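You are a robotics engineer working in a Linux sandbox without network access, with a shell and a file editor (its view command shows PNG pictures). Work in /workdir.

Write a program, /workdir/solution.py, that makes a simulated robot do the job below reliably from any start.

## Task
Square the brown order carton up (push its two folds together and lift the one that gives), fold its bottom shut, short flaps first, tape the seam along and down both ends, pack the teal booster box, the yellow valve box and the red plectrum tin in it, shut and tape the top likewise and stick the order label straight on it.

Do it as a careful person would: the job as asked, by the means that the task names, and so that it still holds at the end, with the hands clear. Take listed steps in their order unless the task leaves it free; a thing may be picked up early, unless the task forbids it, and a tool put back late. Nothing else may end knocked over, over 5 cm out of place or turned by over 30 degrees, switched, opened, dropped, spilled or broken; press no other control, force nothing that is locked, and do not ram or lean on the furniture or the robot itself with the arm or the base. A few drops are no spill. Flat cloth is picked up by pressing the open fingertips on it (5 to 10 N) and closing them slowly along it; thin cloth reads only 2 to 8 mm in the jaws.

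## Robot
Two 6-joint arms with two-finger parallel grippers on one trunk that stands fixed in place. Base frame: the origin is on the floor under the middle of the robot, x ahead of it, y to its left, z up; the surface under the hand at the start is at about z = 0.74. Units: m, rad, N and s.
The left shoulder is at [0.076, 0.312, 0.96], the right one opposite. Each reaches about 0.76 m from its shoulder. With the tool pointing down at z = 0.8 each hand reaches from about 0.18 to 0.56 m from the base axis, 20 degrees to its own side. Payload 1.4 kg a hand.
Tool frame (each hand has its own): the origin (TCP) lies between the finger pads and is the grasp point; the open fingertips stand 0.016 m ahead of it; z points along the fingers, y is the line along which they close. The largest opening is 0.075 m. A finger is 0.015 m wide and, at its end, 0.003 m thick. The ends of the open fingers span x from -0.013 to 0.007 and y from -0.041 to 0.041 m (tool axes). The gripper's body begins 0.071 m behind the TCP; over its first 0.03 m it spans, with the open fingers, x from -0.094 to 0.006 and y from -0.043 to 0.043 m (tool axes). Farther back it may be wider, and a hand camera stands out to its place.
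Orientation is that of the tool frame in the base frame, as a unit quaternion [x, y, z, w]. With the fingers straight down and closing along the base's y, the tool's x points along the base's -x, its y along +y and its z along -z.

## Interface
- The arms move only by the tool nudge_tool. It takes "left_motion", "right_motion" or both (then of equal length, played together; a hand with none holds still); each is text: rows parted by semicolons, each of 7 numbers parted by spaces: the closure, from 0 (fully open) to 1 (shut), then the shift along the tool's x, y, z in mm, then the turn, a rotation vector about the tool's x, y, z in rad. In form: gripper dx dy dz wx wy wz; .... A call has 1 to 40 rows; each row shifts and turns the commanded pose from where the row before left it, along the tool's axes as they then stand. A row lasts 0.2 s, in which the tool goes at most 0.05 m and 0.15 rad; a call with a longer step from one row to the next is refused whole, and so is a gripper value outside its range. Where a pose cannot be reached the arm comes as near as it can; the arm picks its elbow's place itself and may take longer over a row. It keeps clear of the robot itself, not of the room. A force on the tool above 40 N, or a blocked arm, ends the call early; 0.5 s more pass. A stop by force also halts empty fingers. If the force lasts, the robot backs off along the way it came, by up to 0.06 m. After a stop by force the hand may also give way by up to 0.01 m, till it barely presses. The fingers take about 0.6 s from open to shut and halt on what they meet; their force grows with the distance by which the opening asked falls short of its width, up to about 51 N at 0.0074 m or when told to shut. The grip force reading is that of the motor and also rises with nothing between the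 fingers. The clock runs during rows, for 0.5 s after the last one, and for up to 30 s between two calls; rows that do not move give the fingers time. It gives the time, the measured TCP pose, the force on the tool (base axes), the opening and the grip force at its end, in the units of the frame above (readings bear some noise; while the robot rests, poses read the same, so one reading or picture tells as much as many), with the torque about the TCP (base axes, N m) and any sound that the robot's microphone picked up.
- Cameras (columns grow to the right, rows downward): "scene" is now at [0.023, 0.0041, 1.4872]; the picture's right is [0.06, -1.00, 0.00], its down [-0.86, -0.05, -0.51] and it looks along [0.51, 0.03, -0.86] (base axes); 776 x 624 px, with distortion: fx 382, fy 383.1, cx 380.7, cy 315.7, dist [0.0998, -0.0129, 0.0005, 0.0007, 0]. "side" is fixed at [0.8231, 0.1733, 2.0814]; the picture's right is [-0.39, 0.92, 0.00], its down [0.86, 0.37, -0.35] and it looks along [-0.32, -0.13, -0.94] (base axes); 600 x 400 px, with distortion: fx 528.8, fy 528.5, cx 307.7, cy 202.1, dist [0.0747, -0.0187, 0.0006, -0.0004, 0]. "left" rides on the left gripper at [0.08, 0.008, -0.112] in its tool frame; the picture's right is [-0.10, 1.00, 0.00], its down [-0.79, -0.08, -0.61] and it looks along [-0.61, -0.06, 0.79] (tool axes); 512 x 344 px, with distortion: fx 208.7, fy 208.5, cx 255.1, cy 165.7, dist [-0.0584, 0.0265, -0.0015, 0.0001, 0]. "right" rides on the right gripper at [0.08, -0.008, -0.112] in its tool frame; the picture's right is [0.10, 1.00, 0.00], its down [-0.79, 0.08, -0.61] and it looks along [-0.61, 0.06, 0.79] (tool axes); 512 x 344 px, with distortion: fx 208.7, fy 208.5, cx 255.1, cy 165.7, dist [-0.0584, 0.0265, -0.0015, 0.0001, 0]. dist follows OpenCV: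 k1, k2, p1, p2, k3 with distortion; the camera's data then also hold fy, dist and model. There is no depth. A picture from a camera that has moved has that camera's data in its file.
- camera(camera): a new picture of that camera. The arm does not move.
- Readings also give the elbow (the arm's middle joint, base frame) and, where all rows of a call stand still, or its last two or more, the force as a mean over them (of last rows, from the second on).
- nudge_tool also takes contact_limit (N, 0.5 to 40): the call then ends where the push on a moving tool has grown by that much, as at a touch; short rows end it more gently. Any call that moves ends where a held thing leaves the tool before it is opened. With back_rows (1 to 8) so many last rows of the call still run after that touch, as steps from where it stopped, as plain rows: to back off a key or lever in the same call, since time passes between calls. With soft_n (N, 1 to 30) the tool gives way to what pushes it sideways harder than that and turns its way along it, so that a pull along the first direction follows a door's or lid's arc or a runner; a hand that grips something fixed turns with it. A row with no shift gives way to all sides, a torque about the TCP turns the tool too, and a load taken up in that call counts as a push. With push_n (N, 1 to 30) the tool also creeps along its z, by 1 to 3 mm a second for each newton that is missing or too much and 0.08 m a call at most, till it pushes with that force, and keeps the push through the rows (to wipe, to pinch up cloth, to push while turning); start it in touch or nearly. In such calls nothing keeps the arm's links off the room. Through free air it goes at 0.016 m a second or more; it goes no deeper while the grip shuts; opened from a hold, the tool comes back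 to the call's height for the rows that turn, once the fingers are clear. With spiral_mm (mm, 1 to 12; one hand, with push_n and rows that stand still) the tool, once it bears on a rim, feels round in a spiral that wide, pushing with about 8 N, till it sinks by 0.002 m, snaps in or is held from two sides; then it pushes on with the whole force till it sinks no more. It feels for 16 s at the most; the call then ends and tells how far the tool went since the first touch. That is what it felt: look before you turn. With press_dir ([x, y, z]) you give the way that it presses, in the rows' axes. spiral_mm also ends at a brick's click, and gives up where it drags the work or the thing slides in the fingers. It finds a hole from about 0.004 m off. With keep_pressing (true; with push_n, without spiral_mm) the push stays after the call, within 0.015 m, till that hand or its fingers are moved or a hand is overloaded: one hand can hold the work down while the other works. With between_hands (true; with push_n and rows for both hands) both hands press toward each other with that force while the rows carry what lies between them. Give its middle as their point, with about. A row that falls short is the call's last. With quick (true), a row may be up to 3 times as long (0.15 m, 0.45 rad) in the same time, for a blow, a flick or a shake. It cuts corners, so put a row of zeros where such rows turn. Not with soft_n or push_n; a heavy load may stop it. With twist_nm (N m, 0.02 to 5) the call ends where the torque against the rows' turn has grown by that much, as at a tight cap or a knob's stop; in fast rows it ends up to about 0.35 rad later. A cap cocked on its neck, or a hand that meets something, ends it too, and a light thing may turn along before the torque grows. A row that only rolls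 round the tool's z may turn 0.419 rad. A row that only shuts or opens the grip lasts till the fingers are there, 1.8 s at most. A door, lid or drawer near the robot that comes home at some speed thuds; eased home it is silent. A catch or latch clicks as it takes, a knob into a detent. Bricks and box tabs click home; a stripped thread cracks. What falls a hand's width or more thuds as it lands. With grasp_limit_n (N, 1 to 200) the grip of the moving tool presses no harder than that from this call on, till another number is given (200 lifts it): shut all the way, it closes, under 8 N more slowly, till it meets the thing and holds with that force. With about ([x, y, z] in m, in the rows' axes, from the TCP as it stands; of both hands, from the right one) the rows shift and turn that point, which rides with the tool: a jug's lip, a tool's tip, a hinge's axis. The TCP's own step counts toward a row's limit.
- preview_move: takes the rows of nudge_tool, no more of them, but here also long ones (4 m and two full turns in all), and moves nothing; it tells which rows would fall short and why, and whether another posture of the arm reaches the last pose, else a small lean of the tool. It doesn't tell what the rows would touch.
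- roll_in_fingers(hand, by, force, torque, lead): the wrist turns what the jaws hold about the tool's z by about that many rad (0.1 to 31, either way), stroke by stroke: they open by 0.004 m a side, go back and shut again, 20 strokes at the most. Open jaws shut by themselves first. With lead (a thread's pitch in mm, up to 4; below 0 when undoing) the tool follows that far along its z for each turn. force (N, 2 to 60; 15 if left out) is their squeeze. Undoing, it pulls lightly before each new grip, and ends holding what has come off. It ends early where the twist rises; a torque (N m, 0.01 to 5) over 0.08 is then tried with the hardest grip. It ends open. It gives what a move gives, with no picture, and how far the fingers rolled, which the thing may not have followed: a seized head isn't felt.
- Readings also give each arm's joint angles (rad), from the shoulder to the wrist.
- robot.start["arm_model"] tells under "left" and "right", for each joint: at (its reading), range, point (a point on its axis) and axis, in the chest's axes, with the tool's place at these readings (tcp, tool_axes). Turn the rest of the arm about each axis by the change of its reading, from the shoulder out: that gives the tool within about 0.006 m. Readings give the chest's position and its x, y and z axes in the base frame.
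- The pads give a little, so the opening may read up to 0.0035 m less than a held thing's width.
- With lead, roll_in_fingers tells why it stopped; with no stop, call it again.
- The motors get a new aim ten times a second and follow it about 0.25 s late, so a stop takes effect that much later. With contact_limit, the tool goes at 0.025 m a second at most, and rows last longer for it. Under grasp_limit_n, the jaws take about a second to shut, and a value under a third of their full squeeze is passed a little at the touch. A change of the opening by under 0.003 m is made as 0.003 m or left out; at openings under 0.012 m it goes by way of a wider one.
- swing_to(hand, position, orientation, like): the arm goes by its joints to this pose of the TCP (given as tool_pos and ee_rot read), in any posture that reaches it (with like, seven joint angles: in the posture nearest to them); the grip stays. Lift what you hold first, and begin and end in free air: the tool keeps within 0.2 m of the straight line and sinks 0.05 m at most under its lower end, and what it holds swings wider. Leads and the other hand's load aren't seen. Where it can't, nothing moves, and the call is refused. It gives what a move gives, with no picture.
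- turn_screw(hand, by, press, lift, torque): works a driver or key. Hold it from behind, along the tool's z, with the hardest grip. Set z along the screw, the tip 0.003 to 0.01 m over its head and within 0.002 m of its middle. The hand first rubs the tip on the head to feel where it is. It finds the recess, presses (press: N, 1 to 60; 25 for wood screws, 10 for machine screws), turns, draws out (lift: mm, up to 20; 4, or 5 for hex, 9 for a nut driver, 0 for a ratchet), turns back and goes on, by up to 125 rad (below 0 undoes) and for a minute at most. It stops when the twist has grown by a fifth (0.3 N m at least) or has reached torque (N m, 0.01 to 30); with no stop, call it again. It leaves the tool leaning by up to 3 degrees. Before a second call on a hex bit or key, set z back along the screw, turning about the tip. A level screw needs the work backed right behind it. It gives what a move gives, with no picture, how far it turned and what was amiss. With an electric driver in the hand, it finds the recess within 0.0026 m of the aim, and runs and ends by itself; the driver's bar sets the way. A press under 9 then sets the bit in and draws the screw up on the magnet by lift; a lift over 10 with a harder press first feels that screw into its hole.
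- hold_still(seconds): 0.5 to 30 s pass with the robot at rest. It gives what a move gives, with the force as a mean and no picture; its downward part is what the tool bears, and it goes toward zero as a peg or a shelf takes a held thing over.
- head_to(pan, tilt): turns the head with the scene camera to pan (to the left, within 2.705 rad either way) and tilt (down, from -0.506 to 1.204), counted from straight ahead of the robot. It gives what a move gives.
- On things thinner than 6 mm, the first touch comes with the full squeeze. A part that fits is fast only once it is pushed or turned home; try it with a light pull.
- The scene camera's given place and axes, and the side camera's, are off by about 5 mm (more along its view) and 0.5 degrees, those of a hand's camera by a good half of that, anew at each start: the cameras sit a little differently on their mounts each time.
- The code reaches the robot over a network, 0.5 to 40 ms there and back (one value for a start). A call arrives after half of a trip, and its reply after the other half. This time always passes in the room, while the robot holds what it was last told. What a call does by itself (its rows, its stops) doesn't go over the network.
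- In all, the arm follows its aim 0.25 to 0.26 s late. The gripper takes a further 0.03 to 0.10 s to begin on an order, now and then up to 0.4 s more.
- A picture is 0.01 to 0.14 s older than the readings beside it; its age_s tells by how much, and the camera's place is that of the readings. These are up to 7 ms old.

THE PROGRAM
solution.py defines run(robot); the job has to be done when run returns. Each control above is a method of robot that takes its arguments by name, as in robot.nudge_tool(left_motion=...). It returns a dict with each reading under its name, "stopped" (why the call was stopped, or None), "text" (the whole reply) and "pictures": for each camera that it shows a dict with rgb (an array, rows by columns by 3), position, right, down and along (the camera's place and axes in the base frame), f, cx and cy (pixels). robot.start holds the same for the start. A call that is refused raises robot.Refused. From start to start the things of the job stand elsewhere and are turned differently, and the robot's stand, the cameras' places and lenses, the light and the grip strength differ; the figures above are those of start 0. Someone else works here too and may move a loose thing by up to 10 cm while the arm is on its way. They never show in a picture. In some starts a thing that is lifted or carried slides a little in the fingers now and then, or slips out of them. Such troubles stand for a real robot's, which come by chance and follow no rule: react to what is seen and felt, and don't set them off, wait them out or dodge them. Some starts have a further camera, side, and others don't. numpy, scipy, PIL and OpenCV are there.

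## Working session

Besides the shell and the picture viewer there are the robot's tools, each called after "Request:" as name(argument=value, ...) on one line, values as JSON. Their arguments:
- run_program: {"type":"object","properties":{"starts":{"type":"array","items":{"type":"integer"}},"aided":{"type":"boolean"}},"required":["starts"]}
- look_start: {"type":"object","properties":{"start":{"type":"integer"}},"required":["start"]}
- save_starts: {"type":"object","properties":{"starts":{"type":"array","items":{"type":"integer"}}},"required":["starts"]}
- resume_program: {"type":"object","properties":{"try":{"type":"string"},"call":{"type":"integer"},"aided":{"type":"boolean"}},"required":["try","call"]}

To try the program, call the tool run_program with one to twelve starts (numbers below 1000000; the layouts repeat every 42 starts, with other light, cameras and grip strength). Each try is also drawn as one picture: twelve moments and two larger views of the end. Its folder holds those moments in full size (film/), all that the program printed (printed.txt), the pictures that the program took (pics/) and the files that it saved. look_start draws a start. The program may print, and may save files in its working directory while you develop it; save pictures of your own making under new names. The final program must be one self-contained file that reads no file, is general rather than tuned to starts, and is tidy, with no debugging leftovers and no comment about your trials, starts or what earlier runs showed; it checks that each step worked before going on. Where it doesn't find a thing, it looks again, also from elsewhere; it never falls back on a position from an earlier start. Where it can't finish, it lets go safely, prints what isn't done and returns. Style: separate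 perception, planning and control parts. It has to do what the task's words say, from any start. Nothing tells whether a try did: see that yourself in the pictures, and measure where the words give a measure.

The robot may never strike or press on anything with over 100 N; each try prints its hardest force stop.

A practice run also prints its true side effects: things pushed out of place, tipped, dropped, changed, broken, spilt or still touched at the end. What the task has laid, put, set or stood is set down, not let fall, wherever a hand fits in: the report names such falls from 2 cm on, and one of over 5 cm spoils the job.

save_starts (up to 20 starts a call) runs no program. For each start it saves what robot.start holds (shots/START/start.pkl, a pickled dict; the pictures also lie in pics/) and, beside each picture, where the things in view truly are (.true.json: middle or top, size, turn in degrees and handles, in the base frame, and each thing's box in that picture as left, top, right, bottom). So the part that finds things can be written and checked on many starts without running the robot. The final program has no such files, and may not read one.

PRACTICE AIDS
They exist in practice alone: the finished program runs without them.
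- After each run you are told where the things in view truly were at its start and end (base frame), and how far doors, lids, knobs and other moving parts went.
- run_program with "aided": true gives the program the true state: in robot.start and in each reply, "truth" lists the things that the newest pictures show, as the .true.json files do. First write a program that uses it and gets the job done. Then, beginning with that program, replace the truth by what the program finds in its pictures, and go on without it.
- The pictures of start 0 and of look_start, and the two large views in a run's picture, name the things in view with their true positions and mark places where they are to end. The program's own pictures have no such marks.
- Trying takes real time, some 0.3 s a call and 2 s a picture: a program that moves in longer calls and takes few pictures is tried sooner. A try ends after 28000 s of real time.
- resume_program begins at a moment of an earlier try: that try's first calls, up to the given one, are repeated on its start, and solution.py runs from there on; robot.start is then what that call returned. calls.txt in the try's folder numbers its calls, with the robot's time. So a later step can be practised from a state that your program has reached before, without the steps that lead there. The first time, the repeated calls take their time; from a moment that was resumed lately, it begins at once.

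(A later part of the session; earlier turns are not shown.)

```bash
cd /workdir; grep -n "def plan_packing" -A90 dev/moves.py
```

```text
393:def plan_packing(room, name, item, C, movable=True):
394-    """How to take the item, and where the carton has to stand to be out of that hand's way and within its reach."""
395-    manners = np.array(list(itertools.product((1, -1), range(-21, 46, 3), range(-21, 22, 3))))
396-    picks = list(itertools.starmap(Packing(name, item, C).picking, manners))
397-    balls = np.array([balls_of(T) for T in picks])
398-    margins = np.array([min(leeway('left', shifted(T, up * Z)) for up in (0, 0.06)) for T in picks])
399-    awkward = 5 * lack(margins, wanted=0.1) + lack(room.gap_to_hand(balls), wanted=0.01) + abs(manners[:, 2]) / 10
400-    spots = [flat_pose(x, y, deg) for x in np.arange(0.34, 0.49, 0.02) for y in np.arange(-0.13, 0.08, 0.01) for deg in range(-50, 1, 10)]
401-    best, least = None, np.inf
402-    for price, spot in sorted(((moving_cost(room, C, spot), spot) for spot in [C] + spots * movable), key=lambda pair: pair[0]):
403-        if price >= least:
404-            break
405-        plan = Packing(name, item, spot)
406-        costs = (price + awkward + ((plan.tilt - Packing.PLACES[name][2]) / 8) ** 2 + (plan.shortfall / 0.008) ** 2
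407-                 + ((manners[:, 1] - plan.tilt) / 12) ** 2 + 3 * lack(gap_to_carton(balls, spot, UPRIGHT + FLAP)))
408-        if costs.min() < least:
409-            best, least, plan.manner = plan, costs.min(), tuple(manners[costs.argmin()])
410-    say('packing', best.C[:2, 3], yaw_of(best.C), best.tilt, best.manner, least)
411-    return best
412-
413-
414-class Labelling:
415-    """The right hand pinches the end of the label that stands out from its feeder, peels it upward and lays it on the
416-    carton far end first. The left hand presses it on."""
417-    BITE, FREE = 0.01, 0.102                                         # of the label in the jaws, and ahead of them
418-    PEEL = ((0.002, 0.015, 30), (0.008, 0.035, 40), (0.018, 0.06, 45), (0.03, 0.09, 45), (0.03, 0.13, 35))
419-    MIDDLE = np.array([0.0, -0.028, UPRIGHT + BOARD / 2])
420-
421-    def __init__(self, label, C, roll=1, swivel=0):
422-        self.label, self.C, self.roll, self.swivel = label, C, roll, swivel
423-
424-    def _grip(self, frame, place, pitch):
425-        R = turn(Y, pitch - 27) @ turn(Z, self.swivel) @ axes(cos(27) * X - sin(27) * Z, x=self.roll * Y)
426-        return touch(at(frame, place), frame[:3, :3] @ R).T
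427-
428-    def pinch(self, ahead=0.0, up=0.0, pitch=27):
429-        return self._grip(self.label, (self.BITE - LABEL[0] / 2 + ahead, 0, up), pitch)
430-
431-    def way_to_pinch(self):
432-        T = self.pinch()
433-        return [shifted(T, up * Z - back * T[:3, 2]) for back, up in ((0.05, 0.07), (0.04, 0), (0, 0))]
434-
435-    def peeling(self):
436-        """The hand tilts with the label, as far as its reach allows."""
437-        options = ([self.pinch(ahead, up, deg) for deg in range(pitch, 21, -4)] for ahead, up, pitch in self.PEEL)
438-        return [next((T for T in poses if leeway('right', T) > 0.15), poses[-1]) for poses in options]
439-
440-    def lay(self, slope, up=0.0, back=0.0):
441-        """Pinched askew, the label hangs askew, so the hand turns back by that much."""
442-        frame = self.C @ pose(self.MIDDLE, turn(Z, -0.3 * self.swivel))
443-        return self._grip(frame, LABEL[0] / 2 * X + self.FREE * (sin(slope) * Z - cos(slope) * X) + (-back, 0, up), 30)
444-
445-    def way_out(self):
446-        return [self.lay(4, 0.012, 0.04), shifted(self.lay(4, 0.07, 0.04), -0.07 * Y)]
447-
448-    def press(self, along, force=0.0, up=0.0):
449-        R = eased('left', at(self.C, self.MIDDLE + [[-0.05, 0, 0], [0.05, 0, 0.05]]), pointing(direction(self.C, heading(-70)), 38), axis=Z)
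450-        return touch(at(self.C, self.MIDDLE + (along, 0, up)), R, -force * Z)
451-
452-    def cost(self):
453-        way = self.way_to_pinch()
454-        margin = min(leeway('right', T) for T in way + [self.pinch(0.03, 0.09), self.lay(42, 0.02), self.lay(4, back=0.04)])
455-        gap = min(gap_to_carton(balls_of(T), self.C, UPRIGHT + BOARD) for T in way)
456-        between_arms = gap_between_arms(self.press(0.01).T, self.way_out()[0])
457-        return 3 * (lack(margin, wanted=0.15) + lack(gap) + 2 * lack(between_arms, wanted=0.06)) + (self.swivel / 15) ** 2
458-
459-
460-def plan_labelling(room, label, C, movable=True):
461-    """How to take the label, and where the carton has to stand to be out of that hand's way and within its reach."""
462-    spots = [flat_pose(x, y, deg) for x in np.arange(0.34, 0.55, 0.02) for y in np.arange(-0.12, 0.17, 0.02) for deg in range(-40, 31, 10)]
463-    best, least = None, np.inf
464-    for price, spot in sorted(((moving_cost(room, C, spot), spot) for spot in [C] + spots * movable), key=lambda pair: pair[0]):
465-        if price >= least:
466-            break
467-        for roll, swivel in itertools.product((1, -1), (0, -12, 12, -24, 24)):
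468-            plan = Labelling(label, spot, roll, swivel)
469-            total = price + plan.cost() if price + (swivel / 15) ** 2 < least else np.inf
470-            if total < least:
471-                best, least = plan, total
472-    return best
```

```bash
cd /workdir; grep -n "def pack" -A150 dev/steps.py
```

```text
558:    def pack(self, name):
559-        arms, plan = self.arms, self.plan_item(name)
560-        if plan is None:
561-            return
562-        arms.opening['left'] = min(JAWS, plan.size[1] + 0.028)
563-        arms.swing(left=plan.raised(Room.FURNITURE + 0.03))
564-        arms.move(left=shifted(plan.pick, 0.06 * Z), step=0.02, rest=1)
565-        seen = self.eyes.item_at_hand(name, plan.item)
566-        check(near(seen, plan.item, 0.025, 12), 'the %s was moved' % name)
567-        plan.item = plan.item if near(seen, plan.item, 0.012, 5) else seen
568-        way = plan.way_in()
569-        arms.move(left=[shifted(plan.pick, 0.035 * Z), plan.pick], step=0.012, rest=1)
570-        tpeek(name, plan)
571-        arms.jaws(left=0, rest=2, squeeze=SQUEEZE[name])
572-        tpeek(name, plan)
573-        width = arms.width('left')
574-        say(name, 'width', width, 'tilt', plan.tilt, plan.manner, arms.miss('left'))
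575-        check(abs(width - plan.size[1:]).min() < 0.007, 'the hand missed the ' + name)
576-        self.lifted.add(name)
577-        arms.load['left'] = (1.0, plan.held[:3, 3])
578-        try:
579-            arms.move(left=shifted(plan.pick, 0.06 * Z), step=0.015)
580-            arms.move(left=plan.raised(way[0][2, 3]))
581-            self.approach_carton(left=way[0])
582-            arms.move(left=way[1:3], step=0.02)
583-            arms.move(left=way[3:], step=0.01, rest=1)
584-            peek('down')
585-            check(np.linalg.norm(arms.miss('left')) < 0.038, 'the %s does not go down' % name)
586-        except Failed:
587-            if arms.width('left') > width - 0.01:
588-                self.take_back(plan, way[0][2, 3])
589-            raise
590-        finally:
591-            arms.load['left'] = NO_LOAD
592-        arms.jaws(left=width + 0.012, rest=2)
593-        arms.move(left=way[-2:1:-1], step=0.02, rest=1)
594-        inside = self.eyes.item_is_inside(name, self.carton)
595-        ipeek()
596-        arms.move(left=way[1::-1], step=0.02)
597-        self.withdraw('left')
598-        check(inside, 'the %s is not in the carton' % name)
599-
600-    def take_back(self, plan, height):
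601-        """Sets the held item down where it came from."""
602-        T = self.arms.pose('left')
603-        self.arms.move(left=shifted(T, (height - T[2, 3]) * Z), step=0.02)
604-        self.arms.swing(left=plan.raised(height))
605-        self.arms.move(left=[shifted(plan.pick, 0.05 * Z), plan.pick], step=0.015)
606-
607-    # ---------------------------------------------------------------- the label
608-    def plan_label(self):
609-        """Makes room for the right hand between the carton and the feeder. The carton turns less than the fingertips do."""
610-        for most in (4, 12, 12):
611-            plan = plan_labelling(self.crowded_room(), self.eyes.label(), self.carton)
612-            say('plan', plan.C[:2, 3], yaw_of(plan.C), plan.roll, plan.swivel, plan.cost())
613-            if plan.C is self.carton:
614-                return plan
615-            beyond = np.clip(yaw_of(plan.C) - yaw_of(self.carton), -most, most)
616-            self.drag(drag_shut_carton(self.carton, plan.C @ pose(ZERO, turn(Z, beyond))))
617-            self.look_at_carton(plan.C)
618-        return plan_labelling(self.crowded_room(), self.eyes.label(), self.carton, movable=False)
619-
620-    def peel_label(self, plan):
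621-        arms = self.arms
622-        arms.opening['right'] = 0.046
623-        arms.swing(right=plan.way_to_pinch()[0])
624-        seen = self.eyes.label_at_hand(plan.label)
625-        check(near(seen, plan.label, 0.025, 12), 'the label was moved')
626-        plan.label = pose(seen[:3, 3], plan.label[:3, :3])
627-        _, before, pinch = plan.way_to_pinch()
628-        arms.strive(right=before, rounds=2)
629-        check(not self.eyes.label_is_gone(plan.label), 'the label was moved')
630-        arms.strive(right=pinch, within=0.002, rounds=2)
631-        arms.jaws(right=0, rest=2)
632-        peek('pinch')
633-        say('width', arms.width('right'))
634-        if arms.width('right') > 0.0025:
635-            arms.jaws(right=0.046, rest=2)
636-            arms.move(right=before, step=0.012)
637-            raise Failed('the hand has caught the feeder')
638-        arms.move(right=plan.peeling(), step=0.006)
639-        arms.relax()
640-        check(self.eyes.label_is_gone(plan.label), 'the hand missed the label')
641-
642-    def hold_label(self, plan):
643-        self.arms.opening['left'] = 0
644-        self.arms.swing(left=plan.press(0.01, up=0.05))
645-        self.arms.move(left=[plan.press(0.01, up=0.01), plan.press(0.01, 6)], step=0.01, rest=1)
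646-
647-    def lay_label(self, plan):
648-        arms = self.arms
649-        arms.swing(right=plan.lay(42, 0.04), step=0.02)
650-        ipeek('right')
651-        ipeek('scene')
652-        arms.move(right=[plan.lay(slope) for slope in (42, 30, 18, 8, 4)], step=0.006, rest=1)
653-        self.hold_label(plan)
654-        arms.jaws(right=0.012, rest=2)
655-        arms.move(right=plan.way_out()[0], step=0.005)
656-        arms.move(right=plan.way_out()[1])
657-        self.withdraw('right')
658-
659-    def stick_label(self):
660-        self.look_at_carton()
661-        if self.peeled and self.eyes.label_on(self.carton) is not None:
662-            plan = Labelling(None, self.carton)
663-            self.hold_label(plan)
664-        else:
665-            plan = self.plan_label()
666-            self.peel_label(plan)
667-            self.peeled = True
668-            self.lay_label(plan)
669-        self.arms.move(left=[plan.press(along, 5) for along in (0.05, -0.055)], step=0.012, rest=1)
670-        self.arms.move(left=[plan.press(-0.055), plan.press(-0.055, up=0.07)])
671-        self.withdraw()
672-        ipeek('scene')
673-        self.look_at_carton()
674-        label = self.eyes.label_on(self.carton)
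675-        check(label is not None, 'the label is not on the carton')
676-        check(abs(yaw_of(label)) < 10, 'the label is not straight')
```

```bash
cd /workdir; sed -n 505,558p dev/steps.py; grep -n "class Packing" -A75 dev/moves.py | head -100
```

```text
        check(down, 'the tape does not run down the near end')

    # ---------------------------------------------------------------- turning over and packing
    def turn_over(self):
        arms = self.arms
        self.carton, quarters = self.eyes.overturning_carton(yaw_of(self.carton))
        if quarters == 0:
            self.slide_carton(self.spot, 0.035, 10)
        if quarters != 2:
            plan = Flip(self.carton, quarters)
            arms.opening.update(left=0, right=0)
            self.approach_carton(**plan.clear(plan.middle[0]))
            arms.both([plan.walls(off=0.04)], step=0.02)
            self.feel_walls(plan)
            arms.both([plan.walls(off=0.008), plan.clasp(*plan.stages[0], off=0.008)], step=0.01)
            for stage in plan.stages:
                arms.both([plan.clasp(*stage, 4.5)], step=0.008, rest=1)
                flpeek(stage, plan)
            arms.both([plan.clasp(*plan.stages[-1], off=0.025)], step=0.012)
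            arms.both([plan.clear(0)])
            self.withdraw()
            self.carton, quarters = self.eyes.overturning_carton(yaw_of(self.carton))
            check(quarters == 2, 'the carton did not swing right round')
        self.level = UPRIGHT
        self.look_at_carton()

    def plan_item(self, name):
        """Makes room for the left hand beside the item. None if the item is no longer outside the carton."""
        self.look_at_carton()
        try:
            item = self.eyes.item(name, self.gun, *[self.carton] * (name in self.lifted))
        except Failed:
            if name in self.lifted:
                return None
            raise
        plan = plan_packing(self.crowded_room(), name, item, self.carton)
        if plan.out_of_reach():
            self.draw_nearer(plan)
            plan = plan_packing(self.crowded_room(), name, self.eyes.item(name, self.gun), self.carton)
        self.turn_carton(plan.C, 0.012, 5)
        return plan_packing(self.room, name, self.eyes.item(name, self.gun), self.carton, movable=False)

    def draw_nearer(self, plan):
        """Along the tray, under a fingertip."""
        arms = self.arms
        arms.opening['left'] = 0
        arms.swing(left=plan.drawing(0, up=Room.FURNITURE - TABLE))
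        arms.move(left=plan.drawing(0, up=0.012), step=0.02)
        arms.move(left=[plan.drawing(0, press=2), plan.drawing(0, press=4), plan.drawing(1, press=4)], step=0.008, rest=1)
        peek('drawn')
        arms.move(left=[plan.drawing(1, up=0.01), plan.drawing(1, up=Room.FURNITURE - TABLE)], step=0.02)
        self.withdraw('left')

    def pack(self, name):
325:class Packing:
326-    """The left hand takes an item across its width and sets it on the carton's floor. The hand is nearly as long as
327-    the carton, so an item that goes to an end is held off its middle. A manner tells which way along the item the
328-    hand faces as it picks, its tilt and its lean."""
329-    PLACES = {'teal booster box': (-0.031, 1, 0),                    # where along the carton, in which row, the least tilt
330-              'yellow valve box': (-0.044, -1, 0),
331-              'red plectrum tin': (0.065, -1, 25)}
332-
333-    def __init__(self, name, item, C, manner=(1, 0, 0)):
334-        self.item, self.C, self.manner, self.size = item, C, manner, ITEMS[name]
335-        self.place, self.row, least = self.PLACES[name]
336-        self.tilt = next((deg for deg in range(least, 45, 2) if leeway('left', self._tool(1, 1, 0.05, deg)) > 0.06), 45)
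337-        self.off_middle = min(self._station(self.tilt) - self.place, self.size[0] / 2 - 0.009)
338-        self.shortfall = self._station(self.tilt) - self.off_middle - self.place
339-
340-    @staticmethod
341-    def _station(tilt):
342-        """How far ahead the hand has to be for its camera to clear the near flap."""
343-        return 0.042 if tilt >= 25 else 0.08 * cos(tilt) + 0.112 * sin(tilt) - 0.083
344-
345-    def picking(self, way, tilt, lean):
346-        along, height = way * self.item[:3, 0], self.size[2] / 2 + 0.016 - min(0.022, self.size[2] - 0.005)
347-        return pose(self.item[:3, 3] + self.off_middle * along + height * Z, tilted(along, tilt, lean))
348-
349-    @property
350-    def pick(self):
351-        return self.picking(*self.manner)
352-
353-    @property
354-    def held(self):
355-        way, tilt, _ = self.manner
356-        return inv(self.picking(way, tilt, 0)) @ pose(self.item[:3, 3], axes(Z, x=way * self.item[:3, 0]))
357-
358-    def _tool(self, ahead, aside, z, tilt):
359-        s = self._station(tilt) - (1 - ahead) * np.interp(tilt, (0, 10, 25), (-0.005, 0, 0.01))
360-        lateral = aside * self.row * (WIDTH / 2 - self.size[1] / 2 - 0.016)
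361-        return pose(at(self.C, (s, lateral, z)), tilted(self.C[:3, 0], tilt, 12 * aside * self.row))
362-
363-    def _holding(self, ahead, aside, z):
364-        """With the item's lowest corner at this height."""
365-        for tilt in range(self.tilt, 60):
366-            T = self._tool(ahead, aside, z, self.tilt)
367-            T = pose(T[:3, 3], self._tool(ahead, aside, z, tilt)[:3, :3])
368-            T = shifted(T, (T[2, 3] - at(T @ self.held, corners(-self.size / 2, self.size / 2))[:, 2].min()) * Z)
369-            if leeway('left', T) > 0.05:
370-                break
371-        return T
372-
373-    def way_in(self):
374-        return [self._holding(*stage) for stage in ((0, 0, UPRIGHT + FLAP + 0.025), (0, 0, 0.14), (0, 0.3, 0.09), (1, 1, 0.06), (1, 1, FLOOR))]
375-
376-    def out_of_reach(self):
377-        """Leaning far, the hand would have one fingertip on the tray and the other too high to hold the item."""
378-        return JAWS * sin(abs(self.manner[2])) > self.size[2] - 0.008
379-
380-    def drawing(self, done, press=0.0, up=0.0):
381-        """A fingertip on the item, which it draws sideways towards the robot."""
382-        outward = unit((self.item[:3, 3] - shoulder('left')) * (1, 1, 0))
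383-        way = -self.item[:3, 1] * np.sign(self.item[:3, 1] @ outward)
384-        place = self.item[:3, 3] + 0.06 * done * way + (self.size[2] / 2 + up) * Z
385-        return touch(place, eased('left', place, pointing(outward, 52)), press * (0.4 * done * way - Z))
386-
387-    def raised(self, height):
388-        """Above the tray."""
389-        place = self.pick[:3, 3] * (1, 1, 0) + height * Z
390-        return pose(place, eased('left', place, self.pick[:3, :3], ZERO))
391-
392-
393-def plan_packing(room, name, item, C, movable=True):
394-    """How to take the item, and where the carton has to stand to be out of that hand's way and within its reach."""
395-    manners = np.array(list(itertools.product((1, -1), range(-21, 46, 3), range(-21, 22, 3))))
396-    picks = list(itertools.starmap(Packing(name, item, C).picking, manners))
397-    balls = np.array([balls_of(T) for T in picks])
398-    margins = np.array([min(leeway('left', shifted(T, up * Z)) for up in (0, 0.06)) for T in picks])
399-    awkward = 5 * lack(margins, wanted=0.1) + lack(room.gap_to_hand(balls), wanted=0.01) + abs(manners[:, 2]) / 10
400-    spots = [flat_pose(x, y, deg) for x in np.arange(0.34, 0.49, 0.02) for y in np.arange(-0.13, 0.08, 0.01) for deg in range(-50, 1, 10)]
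```

```bash
cd /workdir; grep -n "def leeway" -B3 -A32 dev/core.py dev/plan.py; grep -n "def solve" -A40 dev/core.py dev/plan.py; grep -n "class Misreading" -A50 dev/*.py | head -90
```

```text
dev/core.py-243-MISREADING = {hand: Misreading(hand) for hand in HANDS}             # measured anew in each run
dev/core.py-244-
dev/core.py-245-
dev/core.py:246:def leeway(hand, T):
dev/core.py-247-    """By how much the joints, as they are read, stay within their limits at a true pose."""
dev/core.py-248-    return solve(hand, shifted(T, -MISREADING[hand].shift), MISREADING[hand].angles)[1]
dev/core.py-249-
dev/core.py-250-
dev/core.py-251-def balls_of(T):
dev/core.py-252-    """The middles of the balls that make up a hand."""
dev/core.py-253-    return at(T, HAND_BALLS[:, :3])
dev/core.py-254-
dev/core.py-255-
dev/core.py-256-def gap_between_arms(left, right):
dev/core.py-257-    """With the tools at these poses. The hands themselves may be close."""
dev/core.py-258-    def arm(hand, T):
dev/core.py-259-        joints = chain(hand, nearest_posture(hand, T))[1]
dev/core.py-260-        return np.linspace(joints[1:4], joints[2:5], 8).reshape(-1, 3)
dev/core.py-261-
dev/core.py-262-    a, b = arm('left', left), arm('right', right)
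dev/core.py-263-    return min(cdist(a, np.vstack([b, balls_of(right)])).min(), cdist(balls_of(left), b).min()) - 1.5 * ARM_RADIUS
dev/core.py-264-
dev/core.py-265-
dev/core.py-266-def pointing(towards, pitch):
dev/core.py-267-    """The tool pointing this way over the table and so many degrees downward, with its camera underneath."""
dev/core.py-268-    return axes(cos(pitch) * towards - sin(pitch) * Z, x=-sin(pitch) * towards - cos(pitch) * Z)
dev/core.py-269-
dev/core.py-270-
dev/core.py-271-def reach(hand, places, R, point=NAIL):
dev/core.py-272-    """The least margin to the joint limits with a point of the tool at these places."""
dev/core.py-273-    return min(leeway(hand, pose(p - R @ point, R)) for p in np.atleast_2d(places))
dev/core.py-274-
dev/core.py-275-
dev/core.py-276-def eased(hand, places, R, point=NAIL, margin=0.08, axis=None):
dev/core.py-277-    """The orientation, turned as little as the arm needs to reach all these places: forward or back, or about an axis."""
dev/core.py-278-    if axis is None:
--
dev/plan.py-123-                for deg in range(-105, -85, 3)), key=cost)
dev/plan.py-124-
dev/plan.py-125-
dev/plan.py:126:def leeway_to_stand_up(C):
dev/plan.py-127-    return min(leeway('right', shifted(standing_up(C, shifted(C, 0.01 * X), 1, 0), up * Z)) for up in (0, 0.055))
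dev/plan.py-128-
dev/plan.py-129-
dev/plan.py:130:def leeway_at_short_flaps(C):
dev/plan.py-131-    return min(reach(h, on_flap(C, BOTTOM_UP, out, 0, 0.055)[0], pointing(-direction(C, out), 50)) for h, out in ENDS.items())
dev/core.py:162:def solve(hand, T, offsets=0.0):
dev/core.py-163-    """Joint angles for a tool pose, less these offsets, and by how much they stay within the limits."""
dev/core.py-164-    s, x, z = side(hand), T[:3, 0], T[:3, 2]
dev/core.py-165-    rel = T[:3, 3] - 0.1663 * z - 0.044 * x - shoulder(hand)
dev/core.py-166-    azimuth = np.arctan2(rel[1], rel[0])
dev/core.py-167-    out, across = heading(np.degrees(azimuth)), heading(np.degrees(azimuth) + 90)
dev/core.py-168-    yaw, pitch = np.arcsin(np.clip(z @ across, -1, 1)), np.arctan2(-z[2], z @ out)
dev/core.py-169-    x0 = np.cross(across, out * np.cos(pitch) - Z * np.sin(pitch))
dev/core.py-170-    roll = np.arctan2(x @ np.cross(z, x0), x @ x0)
dev/core.py-171-    r, up = np.hypot(rel[0], rel[1]) - 0.02 - 0.074 * np.cos(pitch), rel[2] + 0.074 * np.sin(pitch)
dev/core.py-172-    a, b, span = UPPER_ARM, FOREARM, np.hypot(r, up)
dev/core.py-173-    d = np.clip(span, 0.02, a + b - 1e-6)
dev/core.py-174-    q2 = np.arctan2(r, up) - np.arccos(np.clip((a * a + d * d - b * b) / (2 * a * d), -1, 1))
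dev/core.py-175-    q3 = np.pi - np.arccos(np.clip((a * a + b * b - d * d) / (2 * a * b), -1, 1)) + ELBOW_CRANK
dev/core.py-176-    q = np.array([s * azimuth, q2, q3, pitch - q2 - q3 + np.pi / 2, np.pi / 2 - s * yaw, s * roll]) - offsets
dev/core.py-177-    return q, min((q - LOW).min(), (HIGH - q).min(), (a + b - span - 0.005) * 8)
dev/core.py-178-
dev/core.py-179-
dev/core.py-180-def chain(hand, q):
dev/core.py-181-    """The tool pose, a point on each joint's axis, and those axes."""
dev/core.py-182-    s = side(hand)
dev/core.py-183-    out, across = heading(np.degrees(s * q[0])), heading(np.degrees(s * q[0]) + 90)
dev/core.py-184-
dev/core.py-185-    def pitched(angle):
dev/core.py-186-        return out * np.cos(angle) - Z * np.sin(angle)
dev/core.py-187-
dev/core.py-188-    base = shoulder(hand)
dev/core.py-189-    second = base + 0.02 * out
dev/core.py-190-    elbow = second + UPPER_ARM * pitched(q[1] - np.pi / 2)
dev/core.py-191-    fourth = elbow + FOREARM * pitched(q[1] + q[2] - np.pi / 2 - ELBOW_CRANK)
dev/core.py-192-    d = pitched(q[1] + q[2] + q[3] - np.pi / 2)
dev/core.py-193-    wrist, yaw = fourth + 0.074 * d, -s * (q[4] - np.pi / 2)
dev/core.py-194-    z, x0 = d * np.cos(yaw) + across * np.sin(yaw), np.cross(across, d)
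dev/core.py-195-    x = x0 * np.cos(s * q[5]) + np.cross(z, x0) * np.sin(s * q[5])
dev/core.py-196-    tool = pose(wrist + 0.1663 * z + 0.044 * x, np.column_stack([x, np.cross(z, x), z]))
dev/core.py-197-    return tool, np.array([base, second, elbow, fourth, wrist, wrist]), np.array([s * Z, across, across, across, s * x0, s * z])
dev/core.py-198-
dev/core.py-199-
dev/core.py-200-def forward(hand, q):
dev/core.py-201-    return chain(hand, q)[0]
dev/core.py-202-
dev/core.py:222:class Misreading:
dev/core.py-223-    """How an arm's readings are off: by an angle in each joint, and by a shift. In the arm's usual posture the two
dev/core.py-224-    nearly cancel at the TCP. The numbers are the six angles in degrees, and what is left there."""
dev/core.py-225-    USUAL = np.array([0.0, 0.45, 1.8, 0.9, 1.57, 0.0])
dev/core.py-226-    DOUBT = (0.7, 0.5, 0.7, 2.5, 1.8, 2.5, 0.005, 0.004, 0.004)
dev/core.py-227-
dev/core.py-228-    def __init__(self, hand, numbers=np.zeros(9)):
dev/core.py-229-        self.hand, self.angles = hand, np.radians(numbers[:6])
dev/core.py-230-        self.shift = numbers[6:9] - jacobian(hand, self.USUAL)[:3] @ self.angles
dev/core.py-231-
dev/core.py-232-    def _bent(self, T, angles):
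dev/core.py-233-        q = solve(self.hand, T)[0]
dev/core.py-234-        return forward(self.hand, q + angles) @ inv(forward(self.hand, q)) @ T
dev/core.py-235-
dev/core.py-236-    def true(self, reading):
dev/core.py-237-        return shifted(self._bent(reading, self.angles), self.shift)
dev/core.py-238-
dev/core.py-239-    def reading(self, T):
dev/core.py-240-        return self._bent(shifted(T, -self.shift), -self.angles)
dev/core.py-241-
dev/core.py-242-
dev/core.py-243-MISREADING = {hand: Misreading(hand) for hand in HANDS}             # measured anew in each run
dev/core.py-244-
dev/core.py-245-
dev/core.py-246-def leeway(hand, T):
dev/core.py-247-    """By how much the joints, as they are read, stay within their limits at a true pose."""
dev/core.py-248-    return solve(hand, shifted(T, -MISREADING[hand].shift), MISREADING[hand].angles)[1]
dev/core.py-249-
dev/core.py-250-
dev/core.py-251-def balls_of(T):
dev/core.py-252-    """The middles of the balls that make up a hand."""
dev/core.py-253-    return at(T, HAND_BALLS[:, :3])
dev/core.py-254-
dev/core.py-255-
dev/core.py-256-def gap_between_arms(left, right):
dev/core.py-257-    """With the tools at these poses. The hands themselves may be close."""
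dev/core.py-258-    def arm(hand, T):
dev/core.py-259-        joints = chain(hand, nearest_posture(hand, T))[1]
dev/core.py-260-        return np.linspace(joints[1:4], joints[2:5], 8).reshape(-1, 3)
dev/core.py-261-
dev/core.py-262-    a, b = arm('left', left), arm('right', right)
dev/core.py-263-    return min(cdist(a, np.vstack([b, balls_of(right)])).min(), cdist(balls_of(left), b).min()) - 1.5 * ARM_RADIUS
dev/core.py-264-
dev/core.py-265-
dev/core.py-266-def pointing(towards, pitch):
dev/core.py-267-    """The tool pointing this way over the table and so many degrees downward, with its camera underneath."""
dev/core.py-268-    return axes(cos(pitch) * towards - sin(pitch) * Z, x=-sin(pitch) * towards - cos(pitch) * Z)
dev/core.py-269-
dev/core.py-270-
dev/core.py-271-def reach(hand, places, R, point=NAIL):
dev/core.py-272-    """The least margin to the joint limits with a point of the tool at these places."""
```

```bash
cd /workdir; grep -n "def item_at_hand" -A28 dev/eyes.py; grep -n "    def item(" -A28 dev/eyes.py; grep -n "    def move" -A60 dev/core.py | head -120; sed -n 1,60p dev/steps.py
```

```text
155:    def item_at_hand(self, name, expected):
156-        """From so near, glare may whiten most of it."""
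157-        return self._at_hand('left', functools.partial(find_item, name, least=-0.55), expected, ON_THE_TRAY)
158-
159-    def item_is_inside(self, name, C):
160-        picture, cell = self.look('left'), 0.005
161-        floor = at(C, level_grid(np.arange(-0.1, 0.1, cell), np.arange(-0.065, 0.066, cell), 0.035))
162-        area = (picture.sample(picture.colour(name.split()[0]) * picture.free, floor) > 0).sum() * cell ** 2
163-        note(area / ITEMS[name][:2].prod())
164-        return area > 0.15 * ITEMS[name][:2].prod()
165-
166-    # ---------------------------------------------------------------- the label
167-    def label(self):
168-        return self._find('order label', lambda picture: find_label(picture, [(*ANYWHERE, (-70, 71, 10))], FROM_THE_HEAD))
169-
170-    def label_at_hand(self, expected):
171-        return self._at_hand('right', find_label, expected, FROM_THE_HAND)
172-
173-    def label_is_gone(self, label):
174-        picture = self.look('right')
175-        note(picture.share([(picture.colour('white'), LABEL_SHAPE.surface(0.01))], label))
176-        return picture.share([(picture.colour('white'), LABEL_SHAPE.surface(0.01))], label) < 0
177-
178-    def label_on(self, C):
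179-        """Its pose in the carton's frame, or None if it is not there."""
180-        def finder(picture):
181-            level = TABLE + UPRIGHT + BOARD / 2
182-            return find_coloured(picture, LABEL_SHAPE, LABEL_TOPS[:1], ('white',), level, [around(C, 0.07, 45)], FROM_THE_HEAD)
183-
149:    def item(self, name, gun, *carton):
150-        """Outside the carton. The gun is left out too, for its red."""
151-        cover = [at(gun, corners((-0.07, -0.03, -0.03), (0.19, 0.09, 0.03)))]
152-        cover += [at(C, corners((-END, -FLANK, 0), (END, FLANK, UPRIGHT + FLAP))) for C in carton]
153-        return self._find(name, lambda picture: find_item(name, picture, [(*ANYWHERE, (-90, 90, 15))], FROM_THE_HEAD), cover)
154-
155-    def item_at_hand(self, name, expected):
156-        """From so near, glare may whiten most of it."""
157-        return self._at_hand('left', functools.partial(find_item, name, least=-0.55), expected, ON_THE_TRAY)
158-
159-    def item_is_inside(self, name, C):
160-        picture, cell = self.look('left'), 0.005
161-        floor = at(C, level_grid(np.arange(-0.1, 0.1, cell), np.arange(-0.065, 0.066, cell), 0.035))
162-        area = (picture.sample(picture.colour(name.split()[0]) * picture.free, floor) > 0).sum() * cell ** 2
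163-        note(area / ITEMS[name][:2].prod())
164-        return area > 0.15 * ITEMS[name][:2].prod()
165-
166-    # ---------------------------------------------------------------- the label
167-    def label(self):
168-        return self._find('order label', lambda picture: find_label(picture, [(*ANYWHERE, (-70, 71, 10))], FROM_THE_HEAD))
169-
170-    def label_at_hand(self, expected):
171-        return self._at_hand('right', find_label, expected, FROM_THE_HAND)
172-
173-    def label_is_gone(self, label):
174-        picture = self.look('right')
175-        note(picture.share([(picture.colour('white'), LABEL_SHAPE.surface(0.01))], label))
176-        return picture.share([(picture.colour('white'), LABEL_SHAPE.surface(0.01))], label) < 0
177-
409:    def move(self, step=0.03, spin=0.12, rest=0, **ways):
410-        """Straight lines through each hand's goals; both hands reach their n-th goal together."""
411-        given = {h: [Goal.of(g) for g in (way if isinstance(way, list) else [way])] for h, way in ways.items()}
412-        paths = {h: [self.goal[h]] for h in given}
413-        for k in range(max(map(len, given.values()))):
414-            legs = {h: (paths[h][-1], w[min(k, len(w) - 1)]) for h, w in given.items()}
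415-            n = max(max(steps_between(a.T, b.T, step, spin), int(np.ceil(np.linalg.norm((a.wrench - b.wrench)[:3]) / 3)))
416-                    for a, b in legs.values())
417-            for h, (a, b) in legs.items():
418-                paths[h] += [a.towards(b, (i + 1) / n) for i in range(n)]
419-        return self._play({h: p[1:] + p[-1:] * rest for h, p in paths.items()})
420-
421-    def both(self, stages, **options):
422-        return self.move(**{h: [stage[h] for stage in stages] for h in HANDS}, **options)
423-
424-    def _by_joints(self, step, goals):
425-        ends = {h: (nearest_posture(h, self.goal[h].T), nearest_posture(h, g.T)) for h, g in goals.items()}
426-        n = 1 + int(max(np.abs(b - a).max() for a, b in ends.values()) / 0.09)
427-        ways = {h: [forward(h, a + (b - a) * i / n) for i in range(1, n)] + [goals[h]] for h, (a, b) in ends.items()}
428-        return self.move(step=step, spin=0.14, rest=1, **ways)
429-
430-    def swing(self, step=0.045, **goals):
431-        """Through free air, joint by joint. A hand that is held up draws aside and tries again."""
432-        goals = {h: Goal.of(g) for h, g in goals.items()}
433-        for last in (False, True):
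434-            if self._by_joints(step, goals):
435-                return True
436-            late = [h for h, g in goals.items() if not near(self.pose(h), g.T, 0.03, 10)]
437-            if last or not late:
438-                break
439-            self.goal.update({h: Goal(self.pose(h)) for h in late})
440-            self.shift(**{h: (0, -0.08 * side(h) * self.crossed, 0.06) for h in late})
441-        for hand in late * (not self.crossed):
442-            self._swing_by_robot(hand, goals[hand].T)
443-        return all(near(self.pose(h), g.T, 0.03, 10) for h, g in goals.items())
444-
445-    def _swing_by_robot(self, hand, T):
446-        """Lets the robot find the way where it would not follow the rows."""
447-        end = MISREADING[hand].reading(T)
448-        try:
449-            self.state = self.robot.swing_to(hand=hand, position=list(end[:3, 3]),
450-                                             orientation=list(Rotation.from_matrix(end[:3, :3]).as_quat()))
451-        except self.robot.Refused:
452-            return
453-        self._take_over(hand)
454-        self.unsure.add(hand)
455-        if not self.state['stopped']:
456-            self.find_aim(hand)
457-            self.move(rest=1, **{hand: T})
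458-
459-    def find_aim(self, hand):
460-        """In free air the command can be told from where the joints stand."""
461-        self.aim[hand] = self._lead(hand, self.joints(hand), np.zeros(6))
462-
463-    def shift(self, step=0.03, **offsets):
464-        """Moves on from the last goals, without their forces."""
465-        return self.move(step=step, **{h: shifted(self.goal[h].T, d) for h, d in offsets.items()})
466-
467-    def jaws(self, rest=1, squeeze=200, **openings):
468-        self.opening.update(openings)
469-        return self._play({h: [self.goal[h]] * rest for h in openings}, grasp_limit_n=squeeze)


# ======================================================================================
# Control
# ======================================================================================
class Job:
    """Each step looks, plans, acts and checks its result. One that fails its check is begun anew."""
    TRIES = 8

    def __init__(self, robot):
        self.arms = Arms(robot)
        self.eyes = Eyes(robot, self.arms)
        self.room = self.spot = self.landing = self.crosswise = self.parking = None
        self.carton = self.flaps = self.gun = self.gun_home = self.gun_grip = None
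        self.level, self.lifted, self.unyielding = BOTTOM_UP, set(), []
        self.blocked = self.jammed = self.peeled = False
        self.snug = 0.0                                              # how much nearer than felt the roller runs to the near wall
        self.crease, self.squeeze = -0.0005, 23                      # where (m, upward) and how hard (N) the right fold is pushed

    def steps(self):
        def shutting(end):
            return [('folding the short flaps of the ' + end, self.fold_short_flaps),
                    ('folding the long flaps of the ' + end, self.fold_long_flaps), ('taping the ' + end, self.tape)]

        return [('finding the things', self.survey), ('squaring the carton up', self.square_up),
                ('standing the carton on end', self.stand_up), *shutting('bottom'), ('turning the carton over', self.turn_over),
                *[('packing the ' + name, functools.partial(self.pack, name)) for name in Packing.PLACES], *shutting('top'),
                ('putting the tape gun back', self.put_gun_back), ('sticking the label on', self.stick_label)]

    def attempt(self, step):
        for tries_left in reversed(range(self.TRIES)):
            try:
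                return step()
            except Failed as trouble:
                print('Setback at %.0f s: %s.' % (self.arms.state['t'], trouble))
                self.let_go()
                if not tries_left:
                    raise

    def let_go(self):
        """Lifts both hands clear from wherever they are, and lays the gun down if it is still held."""
        arms = self.arms
        arms.relax()
        if self.gun_grip is not None and arms.width('right') < 0.012:
            self.gun_grip, arms.load['right'] = None, NO_LOAD
        free = HANDS if self.gun_grip is None else ('left',)
        with contextlib.suppress(Failed):
            arms.opening.update({h: min(JAWS, arms.width(h) + 0.015) for h in free})
            arms.move(rest=3, **{h: arms.pose(h) for h in HANDS})
        for hand in HANDS:
            with contextlib.suppress(Failed):
                T, point = arms.pose(hand), NAIL if hand in free else at(inv(self.gun_grip), ROLLER)
                above = shifted(T, max(0.0, CLEAR - at(T, point)[2]) * Z)
                arms.move(step=0.02, **{hand: pose(above[:3, 3], eased(hand, above[:3, 3], T[:3, :3], ZERO))})
        with contextlib.suppress(Failed):
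            self.withdraw(*free)
            if self.gun_grip is not None:
                self.park_gun()

    def give_up(self):
```

```bash
cd /workdir; grep -n "^LOW\|^HIGH" dev/core.py; grep -n "def lack" -A6 dev/*.py; grep -n "def tilted" -A8 dev/*.py; ls -d runs/095* 2>/dev/null || ls; ls tmp | tail -30; grep -n "def _at_hand" -A16 dev/eyes.py
```

```text
133:LOW = np.array([-2.583, -1.536, 0.40, -1.536, 0.035, -2.059])
134:HIGH = np.array([3.019, 2.059, 3.054, 1.536, 3.107, 2.059])
dev/plan.py:38:def lack(*margins, wanted=0.025):
dev/plan.py-39-    """The cost of margins that are smaller than wanted."""
dev/plan.py-40-    return sum(np.maximum(0.0, 1 - margin / wanted) ** 2 for margin in margins)
dev/plan.py-41-
dev/plan.py-42-
dev/plan.py-43-def plan_work_spot(room):
dev/plan.py-44-    """Where the standing carton can be turned round, and taped by the right hand from its far end to its near one.
dev/moves.py:309:def tilted(along, tilt, lean):
dev/moves.py-310-    """The tool pointing down with its x along this line, its tip swung that way by tilt and to the left by lean."""
dev/moves.py-311-    return turn(along, lean) @ pointing(along, 90 - tilt)
dev/moves.py-312-
dev/moves.py-313-
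dev/moves.py-314-def gap_to_carton(balls, C, height):
dev/moves.py-315-    """From a hand whose balls have their middles at these places."""
dev/moves.py-316-    return (outside(np.abs(at(inv(C), balls) - height / 2 * Z) - (END, FLANK, height / 2)) - HAND_BALLS[:, 3]).min(axis=-1)
dev/moves.py-317-
runs/095_start1024
runs/095_start1025
runs/095_start1026
runs/095_start1027
runs/095_start1028
runs/095_start1029
runs/095_start1030
runs/095_start1031
runs/095_start1032
runs/095_start1033
runs/095_start1034
runs/095_start1035
t4.py
t40.py
t41.py
t42.py
t43.py
t44.py
t45.py
t46.py
t47.py
t48.py
t5.py
t6.py
t7.py
t8.py
t9.py
teal.png
v1.py
v10.py
v2.py
v3.py
v4.py
v5.py
v6.py
v7.py
v8.py
v9.py
vision_083.py
vision_old.py
yellow.png
z.py
42:    def _at_hand(self, hand, finder, expected, doubt):
43-        """A thing before a hand: where it is expected, or wherever it has been moved to."""
44-        picture = self.look(hand)
45-        found = finder(picture, [around(expected, 0.018, 9), around(expected, 0.12, 45)], doubt)
46-        return finder(picture, [around(found, 0.018, 9)], doubt)
47-
48-    def calibrate_head(self):
49-        self._head()
50-        self.mounts['scene'] = find_mount(Picture(self._shot('scene')))
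51-
52-    def sight(self, hand):
53-        """A hand camera's picture with the pose that it is read to have."""
54-        reading = self.arms.reading(hand)
55-        return Picture(self._shot(hand), cover=hand_cover(reading, self.arms.width(hand))), reading
56-
57-    def misreading(self, hand, sights):
58-        """From that hand's sights of the carton as it was last found."""
```

```bash
cd /workdir; ls runs/095_start1025; cat runs/095_start1025/printed.txt | tail -20; grep -c . runs/095_start1025/calls.txt; grep -n -i "body\|itself\|short" runs/095_start1025/calls.txt | head -20; tail -30 runs/095_start1025/calls.txt | cut -c1-260; cat tmp/t48.py | head -50
```

```text
calls.txt
film
film.png
pics
printed.txt
solution.py
Setback at 546 s: the tape does not cover the seam.
Setback at 676 s: the tape does not run down the near end.
Setback at 807 s: the tape does not run down the near end.
Setback at 932 s: the tape does not run down the near end.
Setback at 1136 s: the hand missed the teal booster box.
Setback at 1172 s: the hand missed the teal booster box.
Setback at 1207 s: the hand missed the teal booster box.
Setback at 1241 s: the hand missed the teal booster box.
Setback at 1275 s: the hand missed the teal booster box.
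Setback at 1310 s: the hand missed the teal booster box.
Setback at 1346 s: the hand missed the teal booster box.
Setback at 1380 s: the hand missed the teal booster box.
Stopped: the hand missed the teal booster box. Not done: packing the teal booster box; packing the yellow valve box; packing the red plectrum tin; folding the short flaps of the top; folding the long flaps of the top; taping the top; putting the tape gun back; sticking the label on.
1131
1102 1393.6 s preview_move
1103 1394.3 s nudge_tool
1104 1394.3 s preview_move
1105 1395.0 s nudge_tool
1106 1395.0 s preview_move
1107 1396.0 s nudge_tool
1108 1396.0 s camera
1109 1397.4 s camera
1110 1398.9 s preview_move
1111 1402.0 s nudge_tool
1112 1402.1 s camera
1113 1402.5 s preview_move
1114 1404.4 s nudge_tool
1115 1404.4 s preview_move
1116 1405.7 s nudge_tool
1117 1405.8 s preview_move
1118 1406.7 s nudge_tool
1119 1406.7 s preview_move
1120 1409.1 s nudge_tool
1121 1409.2 s preview_move
1122 1410.5 s nudge_tool
1123 1410.5 s preview_move
1124 1411.5 s nudge_tool
1125 1411.5 s preview_move
1126 1413.3 s nudge_tool
1127 1413.3 s preview_move
1128 1414.6 s nudge_tool
1129 1414.6 s preview_move
1130 1416.5 s nudge_tool
1131 1416.5 s camera
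exec(open('/workdir/dev/vt.py').read())
def say(*a): print(*a)
exec(open('/workdir/dev/eyes.py').read());exec(open('/workdir/dev/plan.py').read()); exec(open('/workdir/dev/moves.py').read())
st=pickle.load(open(glob.glob('/workdir/shots/*/start.pkl')[0],'rb'))
class R: start=st
Arms(R); print(LOW,HIGH,STIFFNESS,JOINT_LAG,JOINT_SAG)
item=flat_pose(0.244,0.32,-94.4,0.765); p=Packing('teal booster box',item,flat_pose(0.395,0.009,-24),(1,0,0))
for m in ((1,0,0),(1,3,3),(-1,0,0),(1,0,9),(1,12,0)):
    T=p.picking(*m); print(m,T[:3,3],nearest_posture('left',T),nearest_posture('left',shifted(T,0.06*Z)),round(leeway('left',T),2))
lane=Lane(flat_pose(0.418,-0.029,-31),BOTTOM_UP); T=lane.gun(-0.16,0.03,20,aside=0.12).T; print('gun',T[:3,3],nearest_posture('right',T))
for t,f in [x for x in pics('095_start1032','right') if 460<x[0]<490]: T=toolof(load(f),'right'); print(t,T[:3,3],nearest_posture('right',T))
L=[l.split() for l in open('runs/095_start1025/calls.txt') if l[0].isdigit()]
print([(l[0],l[1],l[3][:4]) for l in L if 1118<float(l[1])<1142])
```

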